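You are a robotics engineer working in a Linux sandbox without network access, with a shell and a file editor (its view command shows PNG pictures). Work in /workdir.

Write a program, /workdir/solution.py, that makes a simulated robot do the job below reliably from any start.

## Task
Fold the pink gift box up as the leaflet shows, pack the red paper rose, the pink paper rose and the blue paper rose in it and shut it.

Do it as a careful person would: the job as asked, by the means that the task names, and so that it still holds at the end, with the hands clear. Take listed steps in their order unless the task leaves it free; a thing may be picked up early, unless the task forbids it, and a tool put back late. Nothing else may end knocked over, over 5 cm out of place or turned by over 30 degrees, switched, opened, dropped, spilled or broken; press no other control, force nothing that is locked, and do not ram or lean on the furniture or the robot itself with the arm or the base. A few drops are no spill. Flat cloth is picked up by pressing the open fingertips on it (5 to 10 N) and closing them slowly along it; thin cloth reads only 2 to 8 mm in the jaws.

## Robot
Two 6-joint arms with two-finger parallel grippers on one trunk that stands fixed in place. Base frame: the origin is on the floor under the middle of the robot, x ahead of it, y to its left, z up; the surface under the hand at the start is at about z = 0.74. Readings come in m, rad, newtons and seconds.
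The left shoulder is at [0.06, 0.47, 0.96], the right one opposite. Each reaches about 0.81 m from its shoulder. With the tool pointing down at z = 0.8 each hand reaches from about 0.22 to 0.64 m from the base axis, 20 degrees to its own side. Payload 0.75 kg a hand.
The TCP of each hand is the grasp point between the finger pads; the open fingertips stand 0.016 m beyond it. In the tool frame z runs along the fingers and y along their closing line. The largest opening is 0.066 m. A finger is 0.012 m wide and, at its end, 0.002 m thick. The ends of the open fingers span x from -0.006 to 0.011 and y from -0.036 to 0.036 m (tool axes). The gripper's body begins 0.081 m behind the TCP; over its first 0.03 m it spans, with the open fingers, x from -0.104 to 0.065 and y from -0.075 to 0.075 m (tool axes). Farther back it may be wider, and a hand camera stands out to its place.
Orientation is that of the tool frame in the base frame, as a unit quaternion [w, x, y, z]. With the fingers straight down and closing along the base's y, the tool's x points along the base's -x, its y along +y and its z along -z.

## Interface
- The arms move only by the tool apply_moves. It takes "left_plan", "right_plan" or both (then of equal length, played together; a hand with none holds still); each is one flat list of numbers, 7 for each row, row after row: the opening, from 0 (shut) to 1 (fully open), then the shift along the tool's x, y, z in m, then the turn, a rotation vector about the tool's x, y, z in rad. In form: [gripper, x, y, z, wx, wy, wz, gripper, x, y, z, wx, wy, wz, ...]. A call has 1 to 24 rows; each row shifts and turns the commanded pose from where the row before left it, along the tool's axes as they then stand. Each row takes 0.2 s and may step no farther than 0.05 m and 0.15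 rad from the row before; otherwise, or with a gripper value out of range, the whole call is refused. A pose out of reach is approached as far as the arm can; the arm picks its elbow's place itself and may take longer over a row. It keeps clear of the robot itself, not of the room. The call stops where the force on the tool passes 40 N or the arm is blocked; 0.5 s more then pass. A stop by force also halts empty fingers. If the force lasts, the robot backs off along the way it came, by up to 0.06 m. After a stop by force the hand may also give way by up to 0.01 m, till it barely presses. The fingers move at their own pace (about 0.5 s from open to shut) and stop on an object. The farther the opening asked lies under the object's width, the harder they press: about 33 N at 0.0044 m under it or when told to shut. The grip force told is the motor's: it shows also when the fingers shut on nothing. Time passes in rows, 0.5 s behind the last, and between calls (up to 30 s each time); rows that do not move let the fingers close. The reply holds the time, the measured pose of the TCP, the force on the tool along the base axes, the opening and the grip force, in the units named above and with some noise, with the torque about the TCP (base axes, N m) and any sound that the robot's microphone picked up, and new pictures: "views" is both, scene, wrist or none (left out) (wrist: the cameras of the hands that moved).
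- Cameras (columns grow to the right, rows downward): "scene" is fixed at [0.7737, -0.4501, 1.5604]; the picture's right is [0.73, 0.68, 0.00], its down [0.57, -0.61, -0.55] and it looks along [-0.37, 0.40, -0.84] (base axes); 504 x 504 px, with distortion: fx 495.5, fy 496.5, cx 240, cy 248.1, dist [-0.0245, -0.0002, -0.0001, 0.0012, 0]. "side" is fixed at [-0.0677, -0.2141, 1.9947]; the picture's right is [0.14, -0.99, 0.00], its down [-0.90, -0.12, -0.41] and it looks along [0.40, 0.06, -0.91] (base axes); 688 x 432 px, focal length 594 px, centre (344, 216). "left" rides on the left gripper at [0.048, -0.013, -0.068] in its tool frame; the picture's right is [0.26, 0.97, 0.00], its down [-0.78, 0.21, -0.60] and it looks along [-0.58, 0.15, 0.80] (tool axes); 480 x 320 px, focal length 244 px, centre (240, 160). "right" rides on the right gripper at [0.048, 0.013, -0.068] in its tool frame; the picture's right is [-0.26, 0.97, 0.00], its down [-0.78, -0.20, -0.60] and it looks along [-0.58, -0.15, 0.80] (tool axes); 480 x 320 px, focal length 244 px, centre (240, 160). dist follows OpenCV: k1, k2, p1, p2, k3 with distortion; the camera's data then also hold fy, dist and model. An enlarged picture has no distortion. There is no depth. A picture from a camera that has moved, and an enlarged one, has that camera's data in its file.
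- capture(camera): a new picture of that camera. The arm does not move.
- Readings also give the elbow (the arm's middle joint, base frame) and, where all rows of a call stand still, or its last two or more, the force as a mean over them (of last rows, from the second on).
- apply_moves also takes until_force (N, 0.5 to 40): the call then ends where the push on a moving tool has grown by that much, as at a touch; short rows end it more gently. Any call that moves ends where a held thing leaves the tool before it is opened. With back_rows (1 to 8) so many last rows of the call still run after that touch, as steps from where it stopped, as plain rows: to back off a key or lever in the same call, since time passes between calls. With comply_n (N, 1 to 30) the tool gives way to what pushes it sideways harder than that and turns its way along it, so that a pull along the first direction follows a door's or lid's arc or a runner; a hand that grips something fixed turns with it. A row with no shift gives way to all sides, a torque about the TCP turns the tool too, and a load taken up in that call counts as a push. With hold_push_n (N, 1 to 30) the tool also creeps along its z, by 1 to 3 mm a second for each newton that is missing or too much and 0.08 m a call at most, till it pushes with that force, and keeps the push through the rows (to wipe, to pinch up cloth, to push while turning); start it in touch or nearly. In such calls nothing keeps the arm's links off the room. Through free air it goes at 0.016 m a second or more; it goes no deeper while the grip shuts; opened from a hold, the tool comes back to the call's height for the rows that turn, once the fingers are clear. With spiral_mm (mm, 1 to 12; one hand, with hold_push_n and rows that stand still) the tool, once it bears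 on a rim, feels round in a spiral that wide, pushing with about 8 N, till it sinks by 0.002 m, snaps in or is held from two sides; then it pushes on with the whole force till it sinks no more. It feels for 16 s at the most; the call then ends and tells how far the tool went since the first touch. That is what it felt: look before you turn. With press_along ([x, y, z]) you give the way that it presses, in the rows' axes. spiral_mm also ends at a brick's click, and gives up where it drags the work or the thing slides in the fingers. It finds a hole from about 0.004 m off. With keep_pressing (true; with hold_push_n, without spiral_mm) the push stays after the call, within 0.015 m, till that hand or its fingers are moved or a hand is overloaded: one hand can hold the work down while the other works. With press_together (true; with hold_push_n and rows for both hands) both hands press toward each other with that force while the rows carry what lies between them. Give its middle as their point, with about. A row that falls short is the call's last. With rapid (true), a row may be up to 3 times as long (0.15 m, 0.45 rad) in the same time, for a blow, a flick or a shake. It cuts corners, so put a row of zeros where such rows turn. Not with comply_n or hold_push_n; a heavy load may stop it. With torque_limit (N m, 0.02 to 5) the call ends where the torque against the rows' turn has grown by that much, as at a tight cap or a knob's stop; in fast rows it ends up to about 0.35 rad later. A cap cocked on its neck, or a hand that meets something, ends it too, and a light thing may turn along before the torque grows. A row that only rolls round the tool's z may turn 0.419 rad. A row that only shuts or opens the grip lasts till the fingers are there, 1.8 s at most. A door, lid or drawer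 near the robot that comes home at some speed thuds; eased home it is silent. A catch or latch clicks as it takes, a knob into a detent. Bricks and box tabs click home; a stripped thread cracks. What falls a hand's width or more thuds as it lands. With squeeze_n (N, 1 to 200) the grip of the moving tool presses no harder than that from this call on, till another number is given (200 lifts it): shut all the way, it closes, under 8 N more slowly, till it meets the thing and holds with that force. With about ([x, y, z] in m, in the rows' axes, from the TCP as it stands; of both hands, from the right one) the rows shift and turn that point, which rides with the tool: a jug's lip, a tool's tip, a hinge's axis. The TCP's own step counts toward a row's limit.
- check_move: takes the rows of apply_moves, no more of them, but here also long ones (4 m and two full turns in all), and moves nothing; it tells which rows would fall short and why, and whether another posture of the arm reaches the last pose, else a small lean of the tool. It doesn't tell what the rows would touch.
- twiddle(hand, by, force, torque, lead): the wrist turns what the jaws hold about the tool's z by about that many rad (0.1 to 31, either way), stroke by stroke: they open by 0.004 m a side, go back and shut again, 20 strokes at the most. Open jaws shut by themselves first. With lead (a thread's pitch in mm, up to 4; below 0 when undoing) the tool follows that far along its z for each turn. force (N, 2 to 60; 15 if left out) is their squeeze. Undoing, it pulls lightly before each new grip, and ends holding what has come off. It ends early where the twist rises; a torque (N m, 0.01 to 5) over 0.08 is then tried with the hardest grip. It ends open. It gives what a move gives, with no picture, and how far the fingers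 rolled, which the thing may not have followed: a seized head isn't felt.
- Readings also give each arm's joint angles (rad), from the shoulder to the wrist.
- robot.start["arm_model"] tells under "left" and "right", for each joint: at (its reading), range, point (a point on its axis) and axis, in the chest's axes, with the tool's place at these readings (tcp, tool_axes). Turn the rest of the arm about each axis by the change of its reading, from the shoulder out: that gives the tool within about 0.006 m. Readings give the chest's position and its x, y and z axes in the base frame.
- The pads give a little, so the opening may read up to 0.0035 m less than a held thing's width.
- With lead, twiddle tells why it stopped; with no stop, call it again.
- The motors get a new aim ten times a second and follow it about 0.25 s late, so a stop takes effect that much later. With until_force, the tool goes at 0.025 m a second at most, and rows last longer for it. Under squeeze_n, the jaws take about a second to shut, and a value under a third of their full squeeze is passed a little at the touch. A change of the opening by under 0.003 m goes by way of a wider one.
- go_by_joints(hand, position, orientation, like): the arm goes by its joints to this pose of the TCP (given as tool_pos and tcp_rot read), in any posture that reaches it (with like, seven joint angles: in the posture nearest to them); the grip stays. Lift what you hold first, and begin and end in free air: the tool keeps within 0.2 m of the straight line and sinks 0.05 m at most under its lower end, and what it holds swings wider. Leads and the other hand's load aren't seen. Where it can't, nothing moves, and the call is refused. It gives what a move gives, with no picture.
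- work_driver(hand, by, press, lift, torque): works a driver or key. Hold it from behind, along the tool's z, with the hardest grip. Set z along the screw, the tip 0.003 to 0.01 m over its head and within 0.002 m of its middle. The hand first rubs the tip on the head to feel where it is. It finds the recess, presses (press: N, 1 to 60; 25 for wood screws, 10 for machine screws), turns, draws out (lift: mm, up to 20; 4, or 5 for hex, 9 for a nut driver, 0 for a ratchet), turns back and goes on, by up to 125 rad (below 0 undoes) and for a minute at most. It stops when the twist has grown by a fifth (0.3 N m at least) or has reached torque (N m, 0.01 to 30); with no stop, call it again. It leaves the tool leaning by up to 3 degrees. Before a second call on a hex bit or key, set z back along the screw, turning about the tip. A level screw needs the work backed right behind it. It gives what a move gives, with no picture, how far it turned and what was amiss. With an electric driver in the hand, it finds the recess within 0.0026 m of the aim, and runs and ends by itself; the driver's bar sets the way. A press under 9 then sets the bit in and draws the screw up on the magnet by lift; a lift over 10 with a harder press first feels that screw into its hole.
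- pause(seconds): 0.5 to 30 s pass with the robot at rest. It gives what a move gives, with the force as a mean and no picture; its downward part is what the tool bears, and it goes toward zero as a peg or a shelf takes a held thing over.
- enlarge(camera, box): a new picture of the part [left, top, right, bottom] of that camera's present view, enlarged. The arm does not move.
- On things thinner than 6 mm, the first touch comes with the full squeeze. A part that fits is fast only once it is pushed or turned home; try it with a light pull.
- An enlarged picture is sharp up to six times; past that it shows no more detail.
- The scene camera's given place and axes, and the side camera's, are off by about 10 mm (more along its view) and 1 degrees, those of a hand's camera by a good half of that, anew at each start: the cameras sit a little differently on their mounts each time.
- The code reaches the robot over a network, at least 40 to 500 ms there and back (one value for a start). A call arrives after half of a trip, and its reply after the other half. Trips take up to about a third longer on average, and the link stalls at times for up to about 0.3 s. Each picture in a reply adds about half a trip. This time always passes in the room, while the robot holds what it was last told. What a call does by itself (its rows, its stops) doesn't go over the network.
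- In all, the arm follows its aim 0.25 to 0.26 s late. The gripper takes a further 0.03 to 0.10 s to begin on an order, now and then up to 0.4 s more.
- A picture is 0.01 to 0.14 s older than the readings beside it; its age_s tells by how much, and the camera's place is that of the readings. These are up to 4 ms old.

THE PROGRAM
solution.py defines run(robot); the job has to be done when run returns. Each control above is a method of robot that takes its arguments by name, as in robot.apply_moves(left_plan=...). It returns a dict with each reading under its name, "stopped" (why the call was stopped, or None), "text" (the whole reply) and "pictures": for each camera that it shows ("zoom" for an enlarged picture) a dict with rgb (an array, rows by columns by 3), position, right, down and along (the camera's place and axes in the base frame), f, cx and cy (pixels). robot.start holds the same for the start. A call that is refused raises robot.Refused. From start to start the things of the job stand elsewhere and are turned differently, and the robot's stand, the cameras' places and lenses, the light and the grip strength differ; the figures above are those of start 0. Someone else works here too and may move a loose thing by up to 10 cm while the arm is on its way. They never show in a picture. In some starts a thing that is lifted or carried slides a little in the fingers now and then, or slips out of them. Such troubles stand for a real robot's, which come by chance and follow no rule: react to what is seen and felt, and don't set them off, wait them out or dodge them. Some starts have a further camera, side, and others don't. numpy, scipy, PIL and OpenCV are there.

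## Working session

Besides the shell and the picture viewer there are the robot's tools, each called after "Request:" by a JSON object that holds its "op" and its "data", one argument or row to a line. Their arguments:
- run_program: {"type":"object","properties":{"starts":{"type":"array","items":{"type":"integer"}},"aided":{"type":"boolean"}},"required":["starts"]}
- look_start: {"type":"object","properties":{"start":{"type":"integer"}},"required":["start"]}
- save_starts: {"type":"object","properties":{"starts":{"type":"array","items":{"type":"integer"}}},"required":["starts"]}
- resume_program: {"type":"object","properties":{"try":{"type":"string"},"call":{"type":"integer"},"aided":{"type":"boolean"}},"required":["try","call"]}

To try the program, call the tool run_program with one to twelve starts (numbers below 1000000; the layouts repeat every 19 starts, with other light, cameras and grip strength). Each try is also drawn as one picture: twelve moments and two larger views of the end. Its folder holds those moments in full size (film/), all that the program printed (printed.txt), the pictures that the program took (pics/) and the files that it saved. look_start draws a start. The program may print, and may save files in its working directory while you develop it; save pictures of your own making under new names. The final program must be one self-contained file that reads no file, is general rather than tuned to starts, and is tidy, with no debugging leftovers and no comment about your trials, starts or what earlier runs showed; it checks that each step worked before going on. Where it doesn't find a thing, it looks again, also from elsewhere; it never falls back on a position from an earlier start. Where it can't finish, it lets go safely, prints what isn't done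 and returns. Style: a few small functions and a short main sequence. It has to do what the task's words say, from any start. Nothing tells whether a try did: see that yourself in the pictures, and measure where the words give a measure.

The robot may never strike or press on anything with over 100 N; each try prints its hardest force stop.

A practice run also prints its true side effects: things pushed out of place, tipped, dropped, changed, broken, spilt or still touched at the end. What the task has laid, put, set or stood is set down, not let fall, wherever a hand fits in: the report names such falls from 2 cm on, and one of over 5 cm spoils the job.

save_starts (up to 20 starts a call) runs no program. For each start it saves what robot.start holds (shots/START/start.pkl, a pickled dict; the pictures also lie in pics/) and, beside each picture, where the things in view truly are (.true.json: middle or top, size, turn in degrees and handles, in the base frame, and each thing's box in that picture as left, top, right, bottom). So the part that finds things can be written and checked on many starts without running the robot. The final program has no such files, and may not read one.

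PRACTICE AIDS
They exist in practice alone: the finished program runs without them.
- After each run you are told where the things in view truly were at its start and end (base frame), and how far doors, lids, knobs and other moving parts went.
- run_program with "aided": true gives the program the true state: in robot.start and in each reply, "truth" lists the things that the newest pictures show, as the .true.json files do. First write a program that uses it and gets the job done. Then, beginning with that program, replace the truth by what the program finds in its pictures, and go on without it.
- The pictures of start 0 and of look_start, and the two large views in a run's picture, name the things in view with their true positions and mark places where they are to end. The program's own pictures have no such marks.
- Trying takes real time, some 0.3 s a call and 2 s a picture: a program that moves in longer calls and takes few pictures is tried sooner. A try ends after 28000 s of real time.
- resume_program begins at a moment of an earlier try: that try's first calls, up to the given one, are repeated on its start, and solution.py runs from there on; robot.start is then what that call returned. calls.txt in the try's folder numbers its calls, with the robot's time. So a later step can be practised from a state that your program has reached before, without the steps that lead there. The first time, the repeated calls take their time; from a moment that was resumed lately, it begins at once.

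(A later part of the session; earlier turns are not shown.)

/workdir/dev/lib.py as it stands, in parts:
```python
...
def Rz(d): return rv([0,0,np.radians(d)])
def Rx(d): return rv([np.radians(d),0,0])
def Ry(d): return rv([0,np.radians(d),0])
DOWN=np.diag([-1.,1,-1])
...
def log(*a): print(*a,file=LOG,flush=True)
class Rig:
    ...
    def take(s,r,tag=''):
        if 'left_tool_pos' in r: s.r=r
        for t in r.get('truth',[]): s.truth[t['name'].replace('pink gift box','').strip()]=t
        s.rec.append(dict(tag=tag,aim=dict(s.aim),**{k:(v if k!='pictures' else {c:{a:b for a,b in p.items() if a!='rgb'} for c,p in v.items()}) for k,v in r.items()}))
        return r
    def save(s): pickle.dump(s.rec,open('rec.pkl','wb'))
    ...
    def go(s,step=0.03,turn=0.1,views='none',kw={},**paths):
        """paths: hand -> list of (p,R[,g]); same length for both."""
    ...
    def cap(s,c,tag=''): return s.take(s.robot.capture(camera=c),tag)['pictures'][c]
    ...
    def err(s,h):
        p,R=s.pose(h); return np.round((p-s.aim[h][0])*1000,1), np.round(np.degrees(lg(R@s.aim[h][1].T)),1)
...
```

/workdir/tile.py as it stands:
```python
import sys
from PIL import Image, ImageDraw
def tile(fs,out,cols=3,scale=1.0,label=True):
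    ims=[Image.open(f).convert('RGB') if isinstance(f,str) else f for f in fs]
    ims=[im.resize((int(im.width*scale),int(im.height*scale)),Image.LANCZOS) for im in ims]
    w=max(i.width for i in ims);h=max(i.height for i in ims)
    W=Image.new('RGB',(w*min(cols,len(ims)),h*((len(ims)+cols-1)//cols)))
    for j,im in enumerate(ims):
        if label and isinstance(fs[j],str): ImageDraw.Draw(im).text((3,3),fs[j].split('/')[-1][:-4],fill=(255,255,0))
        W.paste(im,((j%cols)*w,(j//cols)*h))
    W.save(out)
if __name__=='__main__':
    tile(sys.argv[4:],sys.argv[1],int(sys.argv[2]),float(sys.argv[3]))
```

Request:
{"op": "run_program", "data": {
  "starts": [13]
}}

```text
start 13: the program ran to its end; ended at 18 s after 16 calls; force stops 0; side effects: none; picture: runs/004_start13/film.png
truly, at the start (base frame, m): pink gift box middle [0.394, -0.141, 0.741], turned 164.0 degrees; paper rose middle [0.291, 0.074, 0.753], turned -27.0 degrees; pink gift box inside top [0.394, -0.142, 0.743], turned 164.0 degrees; paper rose middle [0.36, 0.1, 0.754], turned 174.0 degrees; paper rose middle [0.426, 0.196, 0.754], turned 34.0 degrees; glue applicator middle [0.42, 0.275, 0.804], turned -90.0 degrees; fringed pompom middle [0.29, 0.3, 0.751], turned 90.0 degrees; pink gift box right side middle [0.305, -0.114, 0.741], turned to 0.0 degrees (shut 90.0, open 0.0); pink gift box right back ear middle [0.278, -0.208, 0.741], turned to 0.0 degrees (shut 90.0, open 0.0); pink gift box back wall middle [0.367, -0.235, 0.741], turned to -0.0 degrees (shut 90.0, open 0.0); pink gift box right front ear middle [0.333, -0.018, 0.741], turned to -0.0 degrees (shut 90.0, open 0.0); dotted tin lid middle [0.375, 0.425, 0.752], turned -90.0 degrees; pink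 gift box front wall middle [0.422, -0.046, 0.741], turned to -0.0 degrees (shut 90.0, open 0.0); pink gift box left side middle [0.484, -0.167, 0.741], turned to 0.0 degrees (shut 90.0, open 0.0); pink gift box right lid wing middle [0.26, -0.304, 0.741], turned to 0.0 degrees (shut 90.0, open 0.0); pink gift box wall top middle [0.429, -0.022, 0.741], turned to 0.0 degrees (shut 90.0, open 0.0)
truly, at the end (base frame, m): pink gift box middle [0.394, -0.141, 0.741], turned 164.0 degrees; paper rose middle [0.291, 0.074, 0.753], turned -27.0 degrees; pink gift box inside top [0.394, -0.142, 0.743], turned 164.0 degrees; paper rose middle [0.36, 0.1, 0.754], turned 174.0 degrees; paper rose middle [0.426, 0.196, 0.754], turned 34.0 degrees; pink gift box right side middle [0.305, -0.114, 0.741], turned to 0.0 degrees (shut 90.0, open 0.0); pink gift box right front ear middle [0.333, -0.018, 0.741], turned to -0.0 degrees (shut 90.0, open 0.0); pink gift box front wall middle [0.422, -0.046, 0.741], turned to -0.0 degrees (shut 90.0, open 0.0); pink gift box wall top middle [0.429, -0.022, 0.741], turned to 0.0 degrees (shut 90.0, open 0.0); pink gift box inner wall middle [0.436, 0.001, 0.741], turned to 0.0 degrees (shut 90.0, open 0.0); pink gift box right back ear middle [0.278, -0.208, 0.741], turned to 0.0 degrees (shut 90.0, open 0.0); pink gift box back wall middle [0.367, -0.235, 0.741], turned to -0.0 degrees (shut 90.0, open 0.0); glue applicator middle [0.42, 0.275, 0.804], turned -90.0 degrees; pink gift box left side middle [0.484, -0.167, 0.741], turned to 0.0 degrees (shut 90.0, open 0.0); pink gift box left front ear middle [0.512, -0.07, 0.741], turned to -0.0 degrees (shut 90.0, open 0.0); fringed pompom middle [0.29, 0.3, 0.751], turned 90.0 degrees
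truly, parts that move: pink gift box right side turns from 90 (shut) to 0 (open) degrees: 0 at the start, 0 to 0 on the way, 0 at the end; pink gift box right back ear turns from 90 (shut) to 0 (open) degrees: 0 at the start, 0 to 0 on the way, 0 at the end; pink gift box back wall turns from 90 (shut) to 0 (open) degrees: -0 at the start, -0 to -0 on the way, -0 at the end; pink gift box right front ear turns from 90 (shut) to 0 (open) degrees: -0 at the start, -0 to -0 on the way, -0 at the end; pink gift box front wall turns from 90 (shut) to 0 (open) degrees: -0 at the start, -0 to -0 on the way, -0 at the end; pink gift box left side turns from 90 (shut) to 0 (open) degrees: 0 at the start, 0 to 0 on the way, 0 at the end; pink gift box right lid wing turns from 90 (shut) to 0 (open) degrees: 0 at the start, 0 to 0 on the way, 0 at the end; pink gift box wall top turns from 90 (shut) to 0 (open) degrees: 0 at the start, 0 to 0 on the way, 0 at the end
```

```bash
cd /workdir; cat runs/004_start13/log.txt; python3 tile.py tmp/a.png 4 0.8 $(ls runs/004_start13/pics/*zoom.png)
```

```text
(array([-0.2, -2.1,  1.5]), array([-0.2,  0.1,  0.1]))
(array([ 0.8, -0.8,  1.4]), array([-0.1, -0. , -0.4]))
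(array([ 1.1, -0.6,  1.3]), array([-0.2, -0.2,  0.2]))
(array([ 1.1, -0.4,  1.4]), array([-0.2, -0.1,  0.4]))
(array([ 1. , -0.3,  1.1]), array([-0.2, -0.1, -0.3]))
```

View /workdir/tmp/a.png

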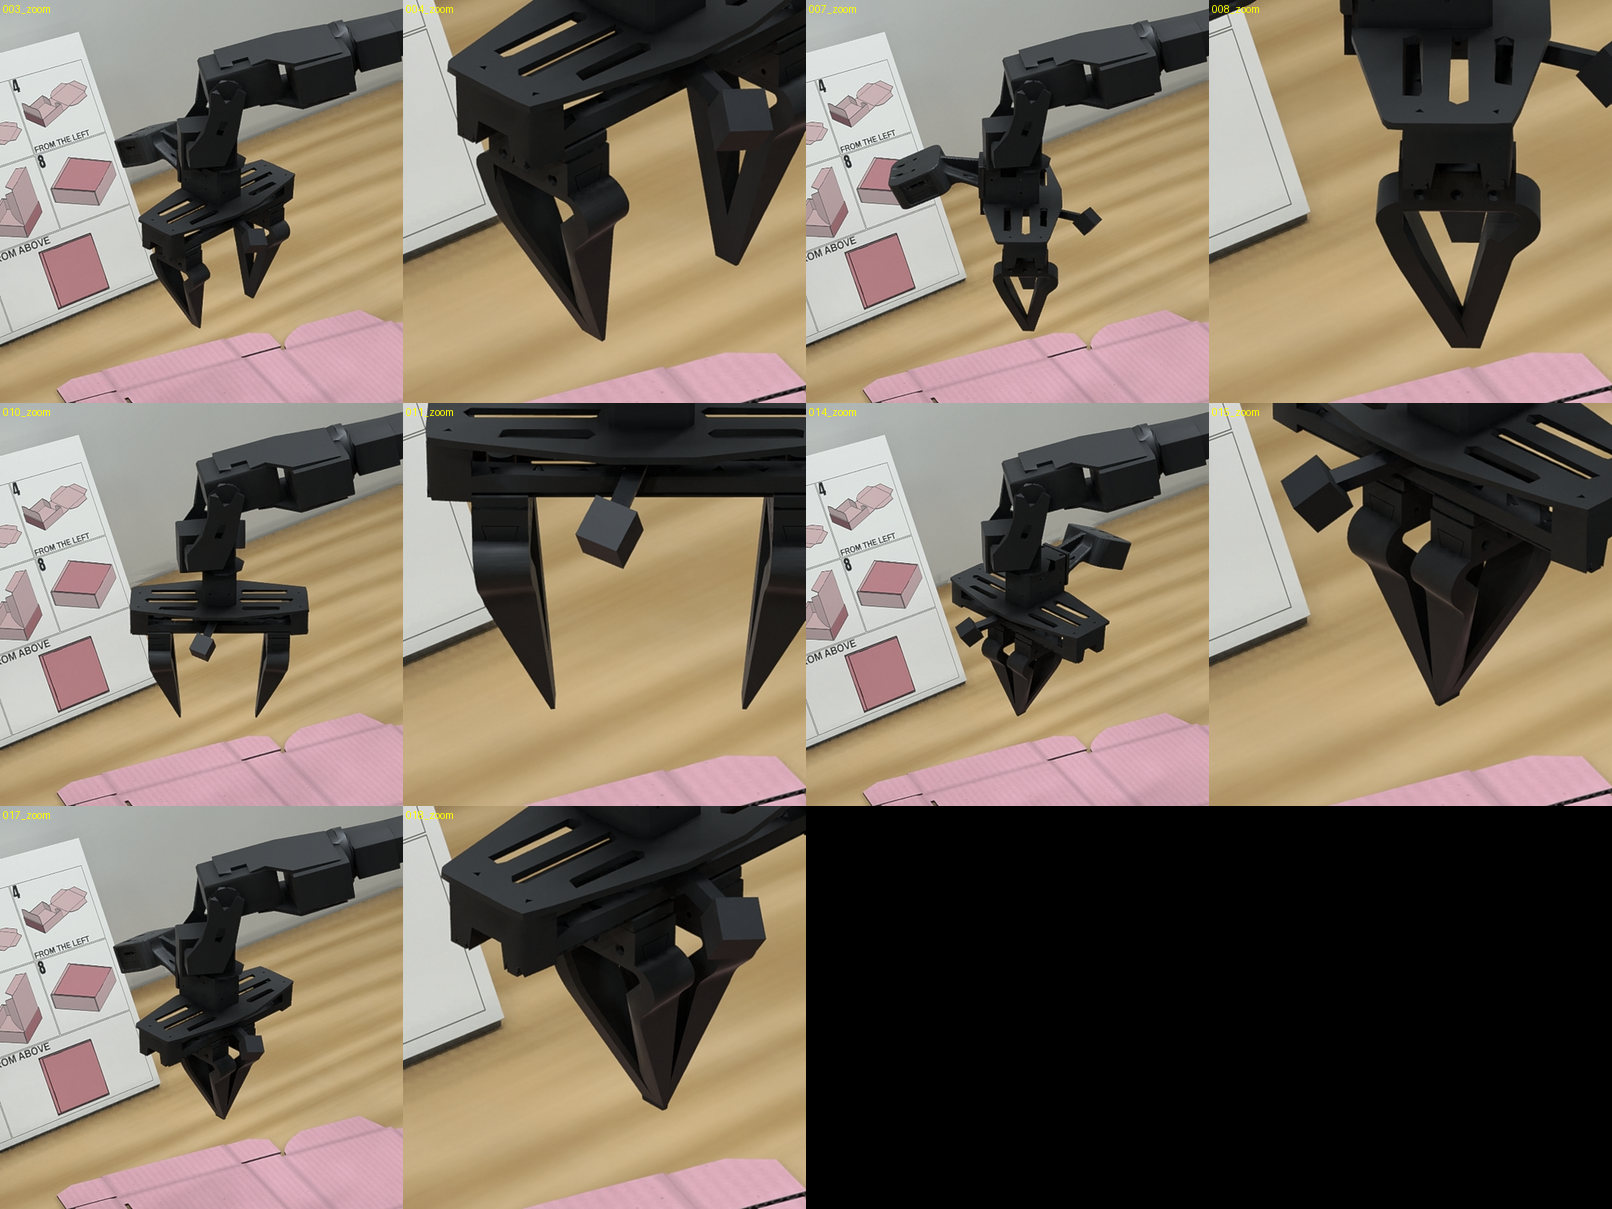

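```bash
cd /workdir; cat > dev/e2.py <<'EOF'
def run(robot):
    g=Rig(robot)
    rng=np.random.default_rng(1)
    o,B=g.box()
    park={'left':np.array([0.3,0.42,1.0]),'right':np.array([0.3,-0.5,1.0])}
    g.go(left=[(park['left'],DOWN,1)],right=[(park['right'],DOWN,1)])
    for h,sg in (('left',1),('right',-1)):
        for i in range(22):
            R=Rx(-sg*rng.uniform(-10,40))@Ry(rng.uniform(-25,20))@Rz(rng.uniform(-80,80))@DOWN
            look=R@np.array([-0.35,0.1*sg,0.93]); tgt=o+B@np.array([0,rng.uniform(-0.12,0.03),0])
            d=rng.uniform(0.2,0.34)/-look[2]
            p=tgt-look*d-R@np.array([0.048,-0.013*sg,-0.068])
            if p[0]<0.2 or p[0]>0.48: continue
            g.go(step=0.045,turn=0.14,**{h:[(p,R,1)]})
            g.cap(h,'cal'); log(h,g.err(h))
        g.go(**{h:[(np.array([0.35,0.1*sg,1.0]),DOWN,1)]})
        for op in (1,0.5,0):
            g.go(**{h:[(*g.aim[h],op)]}); g.cap(h,'tip')
            for box in ([120,60,240,140],[180,90,300,170],[260,80,380,160]):
                g.take(robot.enlarge(camera=h,box=box),'tipzoom')
        g.go(**{h:[(park[h],DOWN,1)]})
    g.save()
EOF
cat dev/lib.py dev/e2.py > solution.py
```

```text
(no output)
```

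Request:
{"op": "run_program", "data": {
  "starts": [8],
  "aided": true
}}

```text
start 8: the program ran to its end; ended at 142 s after 117 calls; force stops 0; side effects: none; picture: runs/005_start8/film.png
truly, at the start (base frame, m): pink gift box middle [0.371, -0.074, 0.741], turned 170.0 degrees; paper rose middle [0.531, 0.149, 0.753], turned -80.0 degrees; pink gift box inside top [0.371, -0.075, 0.743], turned 170.0 degrees; paper rose middle [0.406, 0.214, 0.754], turned 23.0 degrees; paper rose middle [0.299, 0.179, 0.754], turned -28.0 degrees; glue applicator middle [0.42, 0.325, 0.804], turned -90.0 degrees; fringed pompom middle [0.29, 0.35, 0.751], turned 90.0 degrees; pink gift box back wall middle [0.354, -0.171, 0.741], turned to -0.0 degrees (shut 90.0, open 0.0); pink gift box right back ear middle [0.263, -0.154, 0.741], turned to 0.0 degrees (shut 90.0, open 0.0); pink gift box right side middle [0.279, -0.058, 0.741], turned to 0.0 degrees (shut 90.0, open 0.0); pink gift box left back ear middle [0.446, -0.186, 0.741], turned to 0.0 degrees (shut 90.0, open 0.0); pink gift box left side middle [0.463, -0.09, 0.741], turned to 0.0 degrees (shut 90.0, open 0.0); pink gift box lid middle [0.338, -0.262, 0.741], turned to 0.0 degrees (shut 90.0, open 0.0); pink gift box right lid wing middle [0.255, -0.25, 0.741], turned to 0.0 degrees (shut 90.0, open 0.0); pink gift box front wall middle [0.388, 0.023, 0.741], turned to -0.0 degrees (shut 90.0, open 0.0); dotted tin lid middle [0.375, 0.475, 0.752], turned -90.0 degrees
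truly, at the end (base frame, m): pink gift box middle [0.371, -0.074, 0.741], turned 170.0 degrees; paper rose middle [0.531, 0.149, 0.753], turned -80.0 degrees; pink gift box inside top [0.371, -0.075, 0.743], turned 170.0 degrees; paper rose middle [0.406, 0.214, 0.754], turned 23.0 degrees; paper rose middle [0.299, 0.179, 0.754], turned -28.0 degrees; pink gift box left front ear middle [0.48, 0.009, 0.741], turned to -0.0 degrees (shut 90.0, open 0.0); glue applicator middle [0.42, 0.325, 0.804], turned -90.0 degrees; pink gift box inner wall middle [0.397, 0.072, 0.741], turned to 0.0 degrees (shut 90.0, open 0.0); pink gift box wall top middle [0.392, 0.048, 0.741], turned to 0.0 degrees (shut 90.0, open 0.0); pink gift box lid flap middle [0.323, -0.349, 0.741], turned to 0.0 degrees (shut 90.0, open 0.0); pink gift box front wall middle [0.388, 0.023, 0.741], turned to -0.0 degrees (shut 90.0, open 0.0); pink gift box left side middle [0.463, -0.09, 0.741], turned to 0.0 degrees (shut 90.0, open 0.0); pink gift box lid middle [0.338, -0.262, 0.741], turned to 0.0 degrees (shut 90.0, open 0.0); pink gift box right lid wing middle [0.255, -0.25, 0.741], turned to 0.0 degrees (shut 90.0, open 0.0); pink gift box left lid wing middle [0.419, -0.279, 0.741], turned to 0.0 degrees (shut 90.0, open 0.0); pink gift box right front ear middle [0.297, 0.041, 0.741], turned to -0.0 degrees (shut 90.0, open 0.0)
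truly, parts that move: pink gift box back wall turns from 90 (shut) to 0 (open) degrees: -0 at the start, -0 to -0 on the way, -0 at the end; pink gift box right back ear turns from 90 (shut) to 0 (open) degrees: 0 at the start, 0 to 0 on the way, 0 at the end; pink gift box right side turns from 90 (shut) to 0 (open) degrees: 0 at the start, 0 to 0 on the way, 0 at the end; pink gift box left back ear turns from 90 (shut) to 0 (open) degrees: 0 at the start, 0 to 0 on the way, 0 at the end; pink gift box left side turns from 90 (shut) to 0 (open) degrees: 0 at the start, 0 to 0 on the way, 0 at the end; pink gift box lid turns from 90 (shut) to 0 (open) degrees: 0 at the start, 0 to 0 on the way, 0 at the end; pink gift box right lid wing turns from 90 (shut) to 0 (open) degrees: 0 at the start, 0 to 0 on the way, 0 at the end; pink gift box front wall turns from 90 (shut) to 0 (open) degrees: -0 at the start, -0 to -0 on the way, -0 at the end
```

```bash
cd /workdir; R=$(ls -d runs/* | tail -1); echo $R; cat $R/log.txt | sed 's/array//g' | head -50;  python3 tile.py tmp/a.png 6 0.55 $(ls $R/pics/*left.png $R/pics/*right.png)
```

```text
runs/005_start8
left (([ 2.1,  3.9, -0.4]), ([ 0.7, -0.3,  0.3]))
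left (([12. , 46.1, 16.7]), ([ -5.2,  -1.5, -15.5]))
left (([45.6, 60.7, -0.7]), ([ -4.7,  -1.4, -15.5]))
left (([ 3.8, 93.9, 14.1]), ([ -5.5,  -1.9, -15.6]))
left (([60.2, 95.9, -4.2]), ([ -5.2,  -2.3, -15.4]))
left (([38.4, 92.1,  2.6]), ([ -5.6,  -2.1, -15.1]))
left (([21.2, 96. ,  8.6]), ([ -5.2,  -2. , -15.5]))
left (([31.7, 82.6, 17.3]), ([ -3.5,  -1.3, -14.3]))
left (([10. , 61. , 18.3]), ([ -3.6,  -2. , -13.7]))
left (([-8.8, 72.9, 13.6]), ([ -3.2,  -1.1, -14.4]))
left (([41.8, 49.8, 16. ]), ([ -3.9,  -2.2, -13.3]))
left (([ -4.9, 129.1,   0.8]), ([-23.4,  -9.1, -61.6]))
left (([126.1, 294.9, -74.2]), ([-23.5,  -9.6, -61.4]))
left (([-20.8, 228.3,  -4.2]), ([-23.6, -10. , -61.5]))
left (([-39.4, 204.2,   6.9]), ([-23.7,  -9.8, -61.2]))
left (([ 90.9, 259.2, -46.1]), ([-23.2, -10.5, -61.4]))
left (([ 24.2, 146.4,  -7.2]), ([-23.5,  -9.5, -61. ]))
left (([133.1, 259.6, -72.7]), ([-23.3,  -9.3, -61.2]))
left (([101.7, 165.2, -40.2]), ([-24. , -10.1, -61.3]))
left (([157.1,  90.9, -45.8]), ([-23.9,  -9.7, -61.1]))
right (([ 0.2, -2.1,  0.2]), ([-0.1, -0. ,  0.1]))
right (([ 1.4, -1. ,  1.8]), ([ 0.1, -0.4, -0.5]))
right (([2.3, 2. , 3.7]), ([ 0.5, -0.9, -0.3]))
right (([-0.3, -2. ,  1.7]), ([ 0.2, -0.2, -0.4]))
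right (([-2.5,  0.6,  1.6]), ([ 0.6, -0. , -0.4]))
right (([-0.7,  2.3, -0. ]), ([-0. ,  0.3,  0.3]))
right (([ 1.2, -1.5,  1.9]), ([-0.1, -0.2,  0.2]))
right (([1.5, 2.4, 1. ]), ([ 0.1, -0.1,  0. ]))
right (([-3.1, -1.9,  2.3]), ([-0. ,  0.2,  0.4]))
right (([-0.1, -0.2,  2. ]), ([ 0.2,  0.4, -0.5]))
right (([ 0.6, -0.4, -0.9]), ([-0.1,  0.5, -0.3]))
right (([ 0.8, -0.4, -0.1]), ([-0.5,  0.1,  0.5]))
right (([-1.9, -4.7,  0.4]), ([-0., -0.,  0.]))
right (([-1.3, -2.1,  1. ]), ([-0.2, -0.3,  0.2]))
right (([-4.3, -1.8, -3.3]), ([ 1.3, -1.1, -0.7]))
right (([ -4.2,   1.7, -12.4]), ([ 0.4, -0. , -0.5]))
right (([ -2.7,   2.5, -12. ]), ([ 1.5, -0.5, -1.2]))
right (([ -7.8,  -1.3, -12.6]), ([ 1. , -1.1, -0.8]))
right (([-6.3, -3.2, -4.9]), ([ 0.9, -1. , -0.5]))
right (([-2.8, -0.9, -4.7]), ([ 1.3, -0.8, -0.9]))
right (([ -2.5,  -0.5, -11.4]), ([ 0.7, -0.7, -1.3]))
```

View /workdir/tmp/a.png

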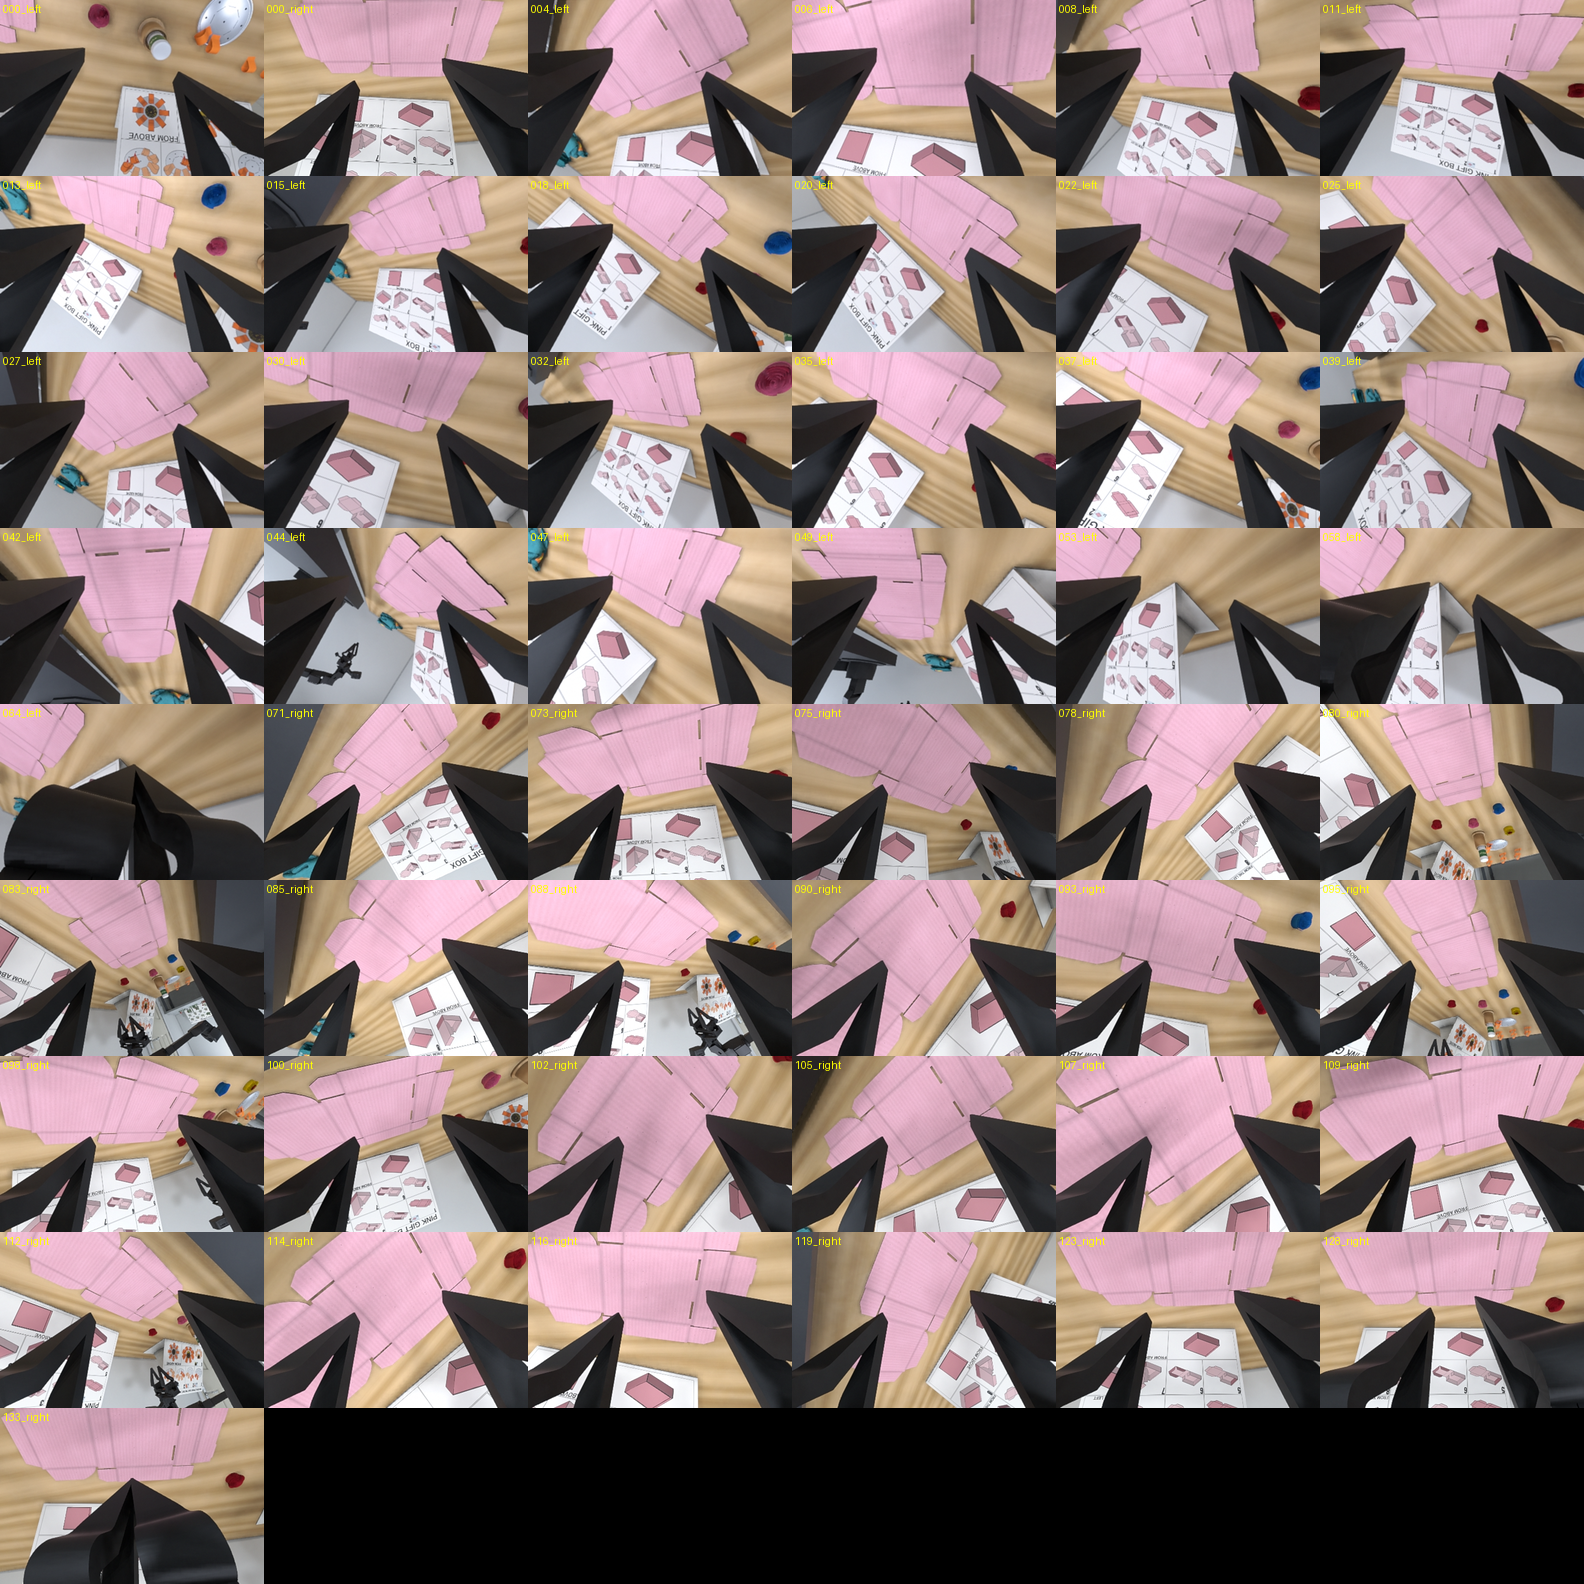

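```bash
cd /workdir; python3 -c "
import pickle
rec=pickle.load(open('runs/005_start8/rec.pkl','rb'))
import re
for i,r in enumerate(rec):
    extra=[l for l in r['text'].split('\n') if not re.match(r'(clock|left_|right_|chest|left joints|right joints)',l)]
    if extra and 'times' not in extra[0]: print(i,extra,r.get('left_joint angles'),r['stopped'])
print(rec[3].keys()); print(rec[4].keys(), rec[4]['text'])
" | cut -c1-600 | head -30
```

```text
3 ['taken'] None None
4 ['left hand out of reach, approached as far as the arm can: row 4 (row 4: joint 2 at its end (1 is at the shoulder); short by 0.006 m and 0.035 rad)'] [0.908, 1.136, 0.0, 0.293, 0.332, 1.686, 0.389] None
5 ['taken'] None None
7 ['taken'] None None
9 ['taken'] None None
11 ['taken'] None None
13 ['taken'] None None
15 ['taken'] None None
16 ["left hand out of reach, approached as far as the arm can: row 3 (row 3: the arm can't take that pose from this posture; short by 0.009 m and 0.052 rad)"] [1.133, 0.103, 0.0, 2.162, 0.508, 0.096, 0.613] None
17 ['taken'] None None
18 ['left hand out of reach, approached as far as the arm can: row 5 (row 5: the arm is stretched; short by 0.004 m and 0.017 rad)'] [0.876, 0.925, 0.0, 0.375, 0.475, 1.723, 0.934] None
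19 ['taken'] None None
21 ['taken'] None None
23 ['taken'] None None
24 ['left hand out of reach, approached as far as the arm can: row 9 (row 9: the arm is stretched; short by 0.01 m and 0.105 rad)'] [0.899, 1.007, 0.0, 0.33, 0.169, 1.738, 0.846] None
25 ['taken'] None None
27 ['taken'] None None
29 ['taken'] None None
31 ['taken'] None None
33 ['taken'] None None
35 ['taken'] None None
37 ['taken'] None None
39 ['taken'] None None
41 ['taken'] None None
42 ['left hand out of reach, approached as far as the arm can: row 9 (row 9: the arm is stretched; short by 0.005 m and 0.035 rad)'] [0.408, 1.112, 0.0, 0.253, 0.424, 1.658, -0.651] None
44 ['taken'] None None
49 ['taken'] None None
54 ['taken'] None None
58 ['left hand out of reach, approached as far as the arm can: row 1 (row 1: the arm is stretched; short by 0.027 m and 0.0 rad)'] [0.407, 1.14, 0.0, 0.202, 0.424, 1.679, -0.642] None
60 ['taken'] None None
```

```bash
cd /workdir; cat > dev/vis0.py <<'EOF'
import numpy as np, cv2, json, glob, pickle
from scipy.spatial.transform import Rotation as Rot
from scipy.optimize import least_squares
from scipy.ndimage import map_coordinates
np.set_printoptions(precision=4,suppress=True,linewidth=200)
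def rv(v): return Rot.from_rotvec(v).as_matrix()
def lg(R): return Rot.from_matrix(R).as_rotvec()
def Rz(d): return rv([0,0,np.radians(d)])
half=[(22,166.9),(23.3,169.6),(55,169.6),(56.6,166.9),(66,166.9),(69,120),(74.7,120),(74.7,128.6),(102.7,128.6),(112.6,108.7),(112.6,73.8),(114.7,73.8),(114.7,-73.8),(112.8,-73.8),(112.8,-103.5),(102.6,-123.3),(75,-123.3),(68,-122),(68,-126),(74,-127.2),(84.3,-134.7),(94,-147.2),(102.4,-164.6),(102.4,-242.3),(68.3,-255.5),(67.5,-262.8),(62,-263),(50.5,-296.9)]
OUT=np.array(half+[(-x,y) for x,y in half[::-1]])/1000
def samples(poly,step=0.005,minlen=0.009):
    P=[];N=[]
    for a,b in zip(poly,np.roll(poly,-1,0)):
        L=np.linalg.norm(b-a)
        if L<minlen: continue
        n=max(1,int((L-0.004)/step)); t=(b-a)/L
        for s in (np.arange(n)+0.5)/n: P.append(a+t*(0.002+s*(L-0.004))); N.append([-t[1],t[0]])
    return np.array(P),np.array(N)
SP,SN=samples(OUT)
for sx in (1,-1):
    sl=np.array([(20.7,67.4),(20.7,72.1),(57.8,72.1),(57.8,67.4)])/1000*[sx,1]
def load(png):
    c=json.load(open(png[:-4]+'.json')); c={k:np.array(v) if isinstance(v,list) else v for k,v in c.items()}
    c['rgb']=cv2.imread(png)[:,:,::-1].copy(); return c
def camR(c):
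    R=np.c_[c['right'],c['down'],c['along']]; u,s,v=np.linalg.svd(R); return u@v
def proj(c,R,p,P):
    q=(P-p)@R; x=q[:,:2]/np.maximum(q[:,2:],1e-3)
    if 'dist' in c:
        k=c['dist']; r2=(x**2).sum(1,keepdims=True); a,b=x[:,:1],x[:,1:]
        x=x*(1+k[0]*r2+k[1]*r2**2)+np.c_[2*k[2]*a*b+k[3]*(r2+2*a*a),k[2]*(r2+2*b*b)+2*k[3]*a*b]
    return x*[c['f'],c.get('fy',c['f'])]+[c['cx']-0.5,c['cy']-0.5]
def pinkness(rgb):
    f=rgb.astype(np.float32); return f[...,0]+f[...,2]-2*f[...,1]
def fit(c,o,B,R,p,z=0.0025,ranges=(25,16,10,6,4,3,3)):
    m=cv2.GaussianBlur(pinkness(c['rgb']),(0,0),0.7); H,W=m.shape
    lum=c['rgb'].astype(np.float32).mean(2)
    dark=cv2.dilate(cv2.morphologyEx((lum<75).astype(np.uint8),cv2.MORPH_OPEN,np.ones((7,7))),np.ones((9,9)))
    P=o+np.c_[SP,np.full(len(SP),z)]@B.T; N=np.c_[SN,np.zeros(len(SP))]@B.T
    R0,p0=R,p
    for rng in ranges:
        uv=proj(c,R,p,P); t=proj(c,R,p,P+np.cross([0,0,1],N)*0.001)-uv; n=np.c_[t[:,1],-t[:,0]]; n/=np.linalg.norm(n,axis=1)[:,None]+1e-9
        n*=np.sign(((proj(c,R,p,P+N*0.001)-uv)*n).sum(1))[:,None]
        s=np.arange(-rng-2,rng+2.01,0.5); xy=uv[:,None]+n[:,None]*s[None,:,None]
        v=map_coordinates(m,[xy[...,1],xy[...,0]],order=1,cval=np.nan); d=map_coordinates(dark,[xy[...,1],xy[...,0]],order=0,cval=1)
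        g=np.nan_to_num(v[:,:-6]-v[:,6:])*(d[:,3:-3]==0); k=g[:,1:-1].argmax(1)+1; i=np.arange(len(k))
        a,b,e=g[i,k-1],g[i,k],g[i,k+1]; off=s[3:-3][k]+0.5*np.clip(0.5*(a-e)/(a-2*b+e-1e-6),-1,1)
        ok=(b>30)&(((P-p)@R)[:,2]>0.02)&(a>0)&(e>0)
        tg=uv+n*off[:,None]
        def res(x): return np.r_[((proj(c,R0@rv(x[:3]),p0+x[3:],P[ok])-tg[ok])*n[ok]).sum(1),x[:3]/0.2,x[3:]/0.03]
        x=least_squares(res,np.r_[lg(R0.T@R),p-p0],loss='cauchy',f_scale=max(0.5,rng/5),x_scale=[1,1,1,.3,.3,.3])
        R,p=R0@rv(x.x[:3]),p0+x.x[3:]
    r=res(x.x)[:-6]
    return R,p,dict(P=P[ok],n=n[ok],tg=tg[ok],r=r,S=SP[ok],SN=SN[ok])
EOF
cat > dev/cal1.py <<'EOF'
from vis0 import *
import sys
run=sys.argv[1]
rec=pickle.load(open(run+'/rec.pkl','rb'))
T={t['name']:t for r in rec for t in r.get('truth',[])}
c0=np.array(T['pink gift box']['centre']); d=np.array(T['pink gift box inner wall']['handles'][0])-np.array(T['pink gift box lid flap']['handles'][0])
th=np.degrees(np.arctan2(-d[0],d[1])); o=np.array([c0[0],c0[1],0.74]); B=Rz(th); print(th)
out=[];last=None;ims=[]
files={h:sorted(glob.glob(run+f'/pics/*_{h}.png'))[1:] for h in ('left','right')}
for r in rec:
    if 'left_tool_pos' in r: last=r
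    if r['tag'] in('cal','tip'):
        h=list(r['pictures'])[0]; c=load(files[h].pop(0))
        if r['tag']=='tip': continue
        R0,p0=camR(c),c['position']; R,p,info=fit(c,o,B,R0,p0)
        q=last[h+'_tcp_rot']; Rt=Rot.from_quat([*q[1:],q[0]]).as_matrix(); pt=np.array(last[h+'_tool_pos'])
        tip=p+R@R0.T@(pt+Rt[:,2]*0.016-p0)-(pt+Rt[:,2]*0.016)
        print(h,len(info['r']),'%.2f'%np.median(abs(info['r'])),'tool-frame rot',np.round(np.degrees(Rt.T@lg(R@R0.T)),1),'cam',np.round(Rt.T@(p-p0)*1e3,1),'tip(base)',np.round(tip*1e3,1),np.round(last[h+'_joint angles'],1)[[0,1,3,4,5,6]])
        out.append(dict(h=h,c={k:v for k,v in c.items() if k!='rgb'},R=R,p=p,info=info,r=last))
        im=c['rgb'].copy(); cv2.polylines(im,[np.round(proj(c,R,p,o+np.c_[OUT,np.full(len(OUT),.0025)]@B.T)*16).astype(np.int32)],True,(0,255,0),1,cv2.LINE_AA,4); ims.append(im)
pickle.dump((out,rec[0]['arm_model'],o,B),open(run+'/cal.pkl','wb'))
from PIL import Image
sys.path.insert(0,'/workdir'); import tile
tile.tile([Image.fromarray(i) for i in ims[::5]],'/workdir/tmp/a.png',3)
EOF
cd dev; python3 cal1.py ../runs/005_start8
```

```text
-9.985843635312948
left 123 0.11 tool-frame rot [-1.6  1.5  2.9] cam [-3.4  1.2  1.5] tip(base) [ 1.1 -1.5 -2.6] [ 0.8  0.8  0.9  0.4  1.5 -0.3]
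left 63 0.10 tool-frame rot [-2.1 -0.1  2.7] cam [-0.4  1.1  4.6] tip(base) [ 1.   0.2 -4.6] [0.9 1.1 0.3 0.3 1.7 0.4]
left 143 0.15 tool-frame rot [-1.3  1.3  4.2] cam [1.1 1.3 2.5] tip(base) [-2.2 -0.6 -3.3] [ 0.7  0.3  1.7  0.6  0.9 -0.4]
left 148 0.14 tool-frame rot [-1.  -0.5  4.6] cam [0.7 3.2 3.2] tip(base) [ 1.8 -0.6 -2.2] [ 1.3  0.3  1.6 -0.2  0.8  1. ]
left 145 0.08 tool-frame rot [-1.5  0.4  4.3] cam [0.8 2.6 4.2] tip(base) [ 0.2 -1.4 -4.2] [ 0.8 -0.3  2.1  0.5  0.8  0.3]
left 188 0.10 tool-frame rot [-1.5  1.3  4. ] cam [-0.6  1.9  3.4] tip(base) [-0.1 -1.4 -4.1] [ 0.8  0.   1.8  0.5  1.1 -0.3]
left 121 0.09 tool-frame rot [-0.6 -1.   4.6] cam [2.  4.2 4.1] tip(base) [ 1.1 -0.3 -3.1] [ 1.2  0.1  1.8 -0.2  0.7  1.5]
left 126 0.10 tool-frame rot [-0.5  0.5  5. ] cam [3.6 4.6 2.8] tip(base) [-2.4 -1.4 -4. ] [1.1 0.1 2.2 0.5 0.1 0.6]
left 125 0.11 tool-frame rot [-1.8 -0.9  2.6] cam [-0.7  0.1  6. ] tip(base) [ 1.1 -1.5 -5.2] [0.9 0.9 0.4 0.5 1.7 0.9]
left 128 0.09 tool-frame rot [-0.3 -2.   3.5] cam [2.3 6.1 5.8] tip(base) [-0.5  2.2 -5.1] [1.1 0.8 0.6 0.2 1.5 1.6]
left 136 0.11 tool-frame rot [-1.   1.9  3.4] cam [-2.7  1.3  1.5] tip(base) [-0.4 -1.6 -2.4] [ 0.7  0.6  1.3  0.5  1.3 -0.6]
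left 81 0.06 tool-frame rot [-1.6 -0.6  2.8] cam [-1.1  0.9  3.8] tip(base) [ 2.3  0.3 -3.3] [0.9 1.  0.3 0.2 1.7 0.8]
left 157 0.13 tool-frame rot [-0.8  1.7  4.2] cam [0.5 1.3 2.4] tip(base) [-2.3 -1.9 -3.2] [ 0.5  0.   2.1  0.8  0.8 -0.7]
left 112 0.12 tool-frame rot [-1.6 -0.4  4. ] cam [0.6 2.2 3.7] tip(base) [ 0.8 -0.2 -3.2] [0.9 0.3 1.6 0.3 0.9 0.8]
left 112 0.07 tool-frame rot [-1.7 -0.9  3.4] cam [-1.2 -0.8  3.8] tip(base) [ 3.4 -1.5 -2.4] [1.  0.5 1.  0.1 1.4 1.1]
left 198 0.12 tool-frame rot [-1.6  1.4  3.7] cam [1.7 2.7 3.7] tip(base) [-3.6 -1.  -4.4] [ 0.5  0.3  1.9  1.   1.1 -0.4]
left 145 0.08 tool-frame rot [0.  2.1 3.6] cam [-1.9  3.4 -0.3] tip(base) [ 0.5  0.1 -1.5] [ 0.9  0.7  1.   0.2  1.3 -1.2]
left 185 0.12 tool-frame rot [0.9 2.  3.7] cam [-0.4  1.1  2. ] tip(base) [-4.6 -1.7 -2.1] [ 0.5  0.4  2.   1.2  1.  -1.7]
left 106 0.06 tool-frame rot [-2.1  0.4  3.3] cam [0.6 2.8 5. ] tip(base) [-2.1 -0.6 -5.3] [0.5 0.6 1.3 0.8 1.3 0.2]
left 168 0.15 tool-frame rot [0.8 2.  3.6] cam [-3.5  3.1  1.5] tip(base) [-2.  -2.1 -2.4] [ 0.6  0.8  1.   0.5  1.2 -1.6]
right 157 0.08 tool-frame rot [ 0.3  0.  -3.5] cam [ 7.9 -4.9 -3.4] tip(base) [-7.8  2.6  0.7] [ 1.4  0.3  1.4 -0.4  1.3  2.1]
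right 137 0.12 tool-frame rot [ 0.   0.2 -3.7] cam [ 9.3 -5.5 -3.2] tip(base) [-9.5 -0.2  1.7] [ 1.1  0.4  1.4 -0.2  1.4  1.4]
right 127 0.11 tool-frame rot [-0.5  0.6 -3.8] cam [ 6.4 -3.1 -4.3] tip(base) [-4.8 -4.6  3.5] [ 0.5  0.2  1.8  0.4  1.2 -0.3]
right 121 0.08 tool-frame rot [ 0.3 -0.  -3.6] cam [ 8.7 -2.9 -3.3] tip(base) [-6.4  5.4  2.1] [ 1.2  0.1  2.  -0.4  0.8  2.2]
right 134 0.07 tool-frame rot [-0.5  0.4 -3.8] cam [ 6.9 -3.1 -4.4] tip(base) [-2.4 -6.7  3.3] [ 0.8  0.1  1.6  0.1  1.3 -0.5]
right 154 0.07 tool-frame rot [-0.7  0.2 -3.9] cam [ 6.3 -3.9 -4. ] tip(base) [-2.4 -6.4  0.9] [ 0.3 -0.2  2.2  0.5  1.1 -1.1]
right 119 0.10 tool-frame rot [ 0.2  0.2 -3.8] cam [ 8.9 -5.3 -4. ] tip(base) [-7.7  4.7  3. ] [ 1.   0.4  1.4 -0.1  1.4  1.8]
right 153 0.08 tool-frame rot [-0.5  0.3 -3.7] cam [ 6.9 -1.8 -3.1] tip(base) [-6.6 -3.3 -0.3] [ 0.7 -0.4  2.5  0.5  0.5 -0.4]
right 106 0.08 tool-frame rot [ 0.   0.8 -3.6] cam [ 9.8 -0.6 -2.7] tip(base) [-7.5  5.1  5.5] [0.7 0.1 2.2 1.  0.5 0.4]
right 105 0.09 tool-frame rot [-0.3  0.7 -4. ] cam [ 8.  -4.8 -3.8] tip(base) [-5.9 -4.6  4.7] [0.7 0.5 1.3 0.3 1.5 0.3]
right 178 0.06 tool-frame rot [-0.5  0.4 -3.7] cam [ 6.6 -3.9 -5.4] tip(base) [-2.8 -6.5  4.1] [ 0.8 -0.3  2.  -0.   1.3 -0.4]
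right 165 0.09 tool-frame rot [-0.3  0.4 -3.9] cam [ 7.8 -2.1 -3.1] tip(base) [-7.9 -2.1  0.7] [ 0.7 -0.4  2.5  0.4  0.7  0. ]
right 147 0.08 tool-frame rot [ 0.1  0.  -3.4] cam [ 7.9 -3.3 -2.9] tip(base) [-7.7 -0.5 -0.5] [ 1.4  0.1  2.  -0.5  0.8  1.8]
right 93 0.12 tool-frame rot [ 0.5  0.5 -3.6] cam [ 9.8 -2.  -2.5] tip(base) [-6.7  5.7  4.8] [0.8 0.3 1.9 0.5 0.6 1.3]
right 139 0.20 tool-frame rot [ 0.3  0.4 -4. ] cam [ 7.5 -7.  -2.8] tip(base) [-7.   0.7  5.1] [0.8 1.  0.3 0.3 1.9 1.5]
right 72 0.06 tool-frame rot [ 0.2  0.9 -3.5] cam [ 7.7 -0.9 -3.2] tip(base) [-6.9  2.7  5. ] [0.7 0.3 1.9 0.7 0.7 0.5]
right 121 0.12 tool-frame rot [ 0.1  0.2 -3.7] cam [ 9.4 -2.9 -2.6] tip(base) [-9.2  0.6  1.2] [ 0.9 -0.   2.2  0.   0.7  1. ]
right 168 0.08 tool-frame rot [-0.2  0.4 -3.7] cam [ 7.4 -2.2 -3.8] tip(base) [-6.3 -5.   0.9] [ 0.8 -0.5  2.3  0.1  1.   0. ]
right 100 0.10 tool-frame rot [ 0.5  0.7 -3.5] cam [ 8.4 -0.8 -3.2] tip(base) [-6.3  4.   5.3] [0.7 0.3 1.9 0.6 0.7 0.9]
right 102 0.11 tool-frame rot [-0.1  0.3 -4.1] cam [ 9.9 -6.4 -2.3] tip(base) [-8.3 -3.4  5. ] [0.9 1.  0.4 0.2 2.  0.8]
right 128 0.08 tool-frame rot [-0.1 -0.5 -3.6] cam [ 9.  -5.4 -1.4] tip(base) [-6.6  4.7  0.5] [ 1.2 -0.   2.1 -0.5  0.6  2.6]
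```

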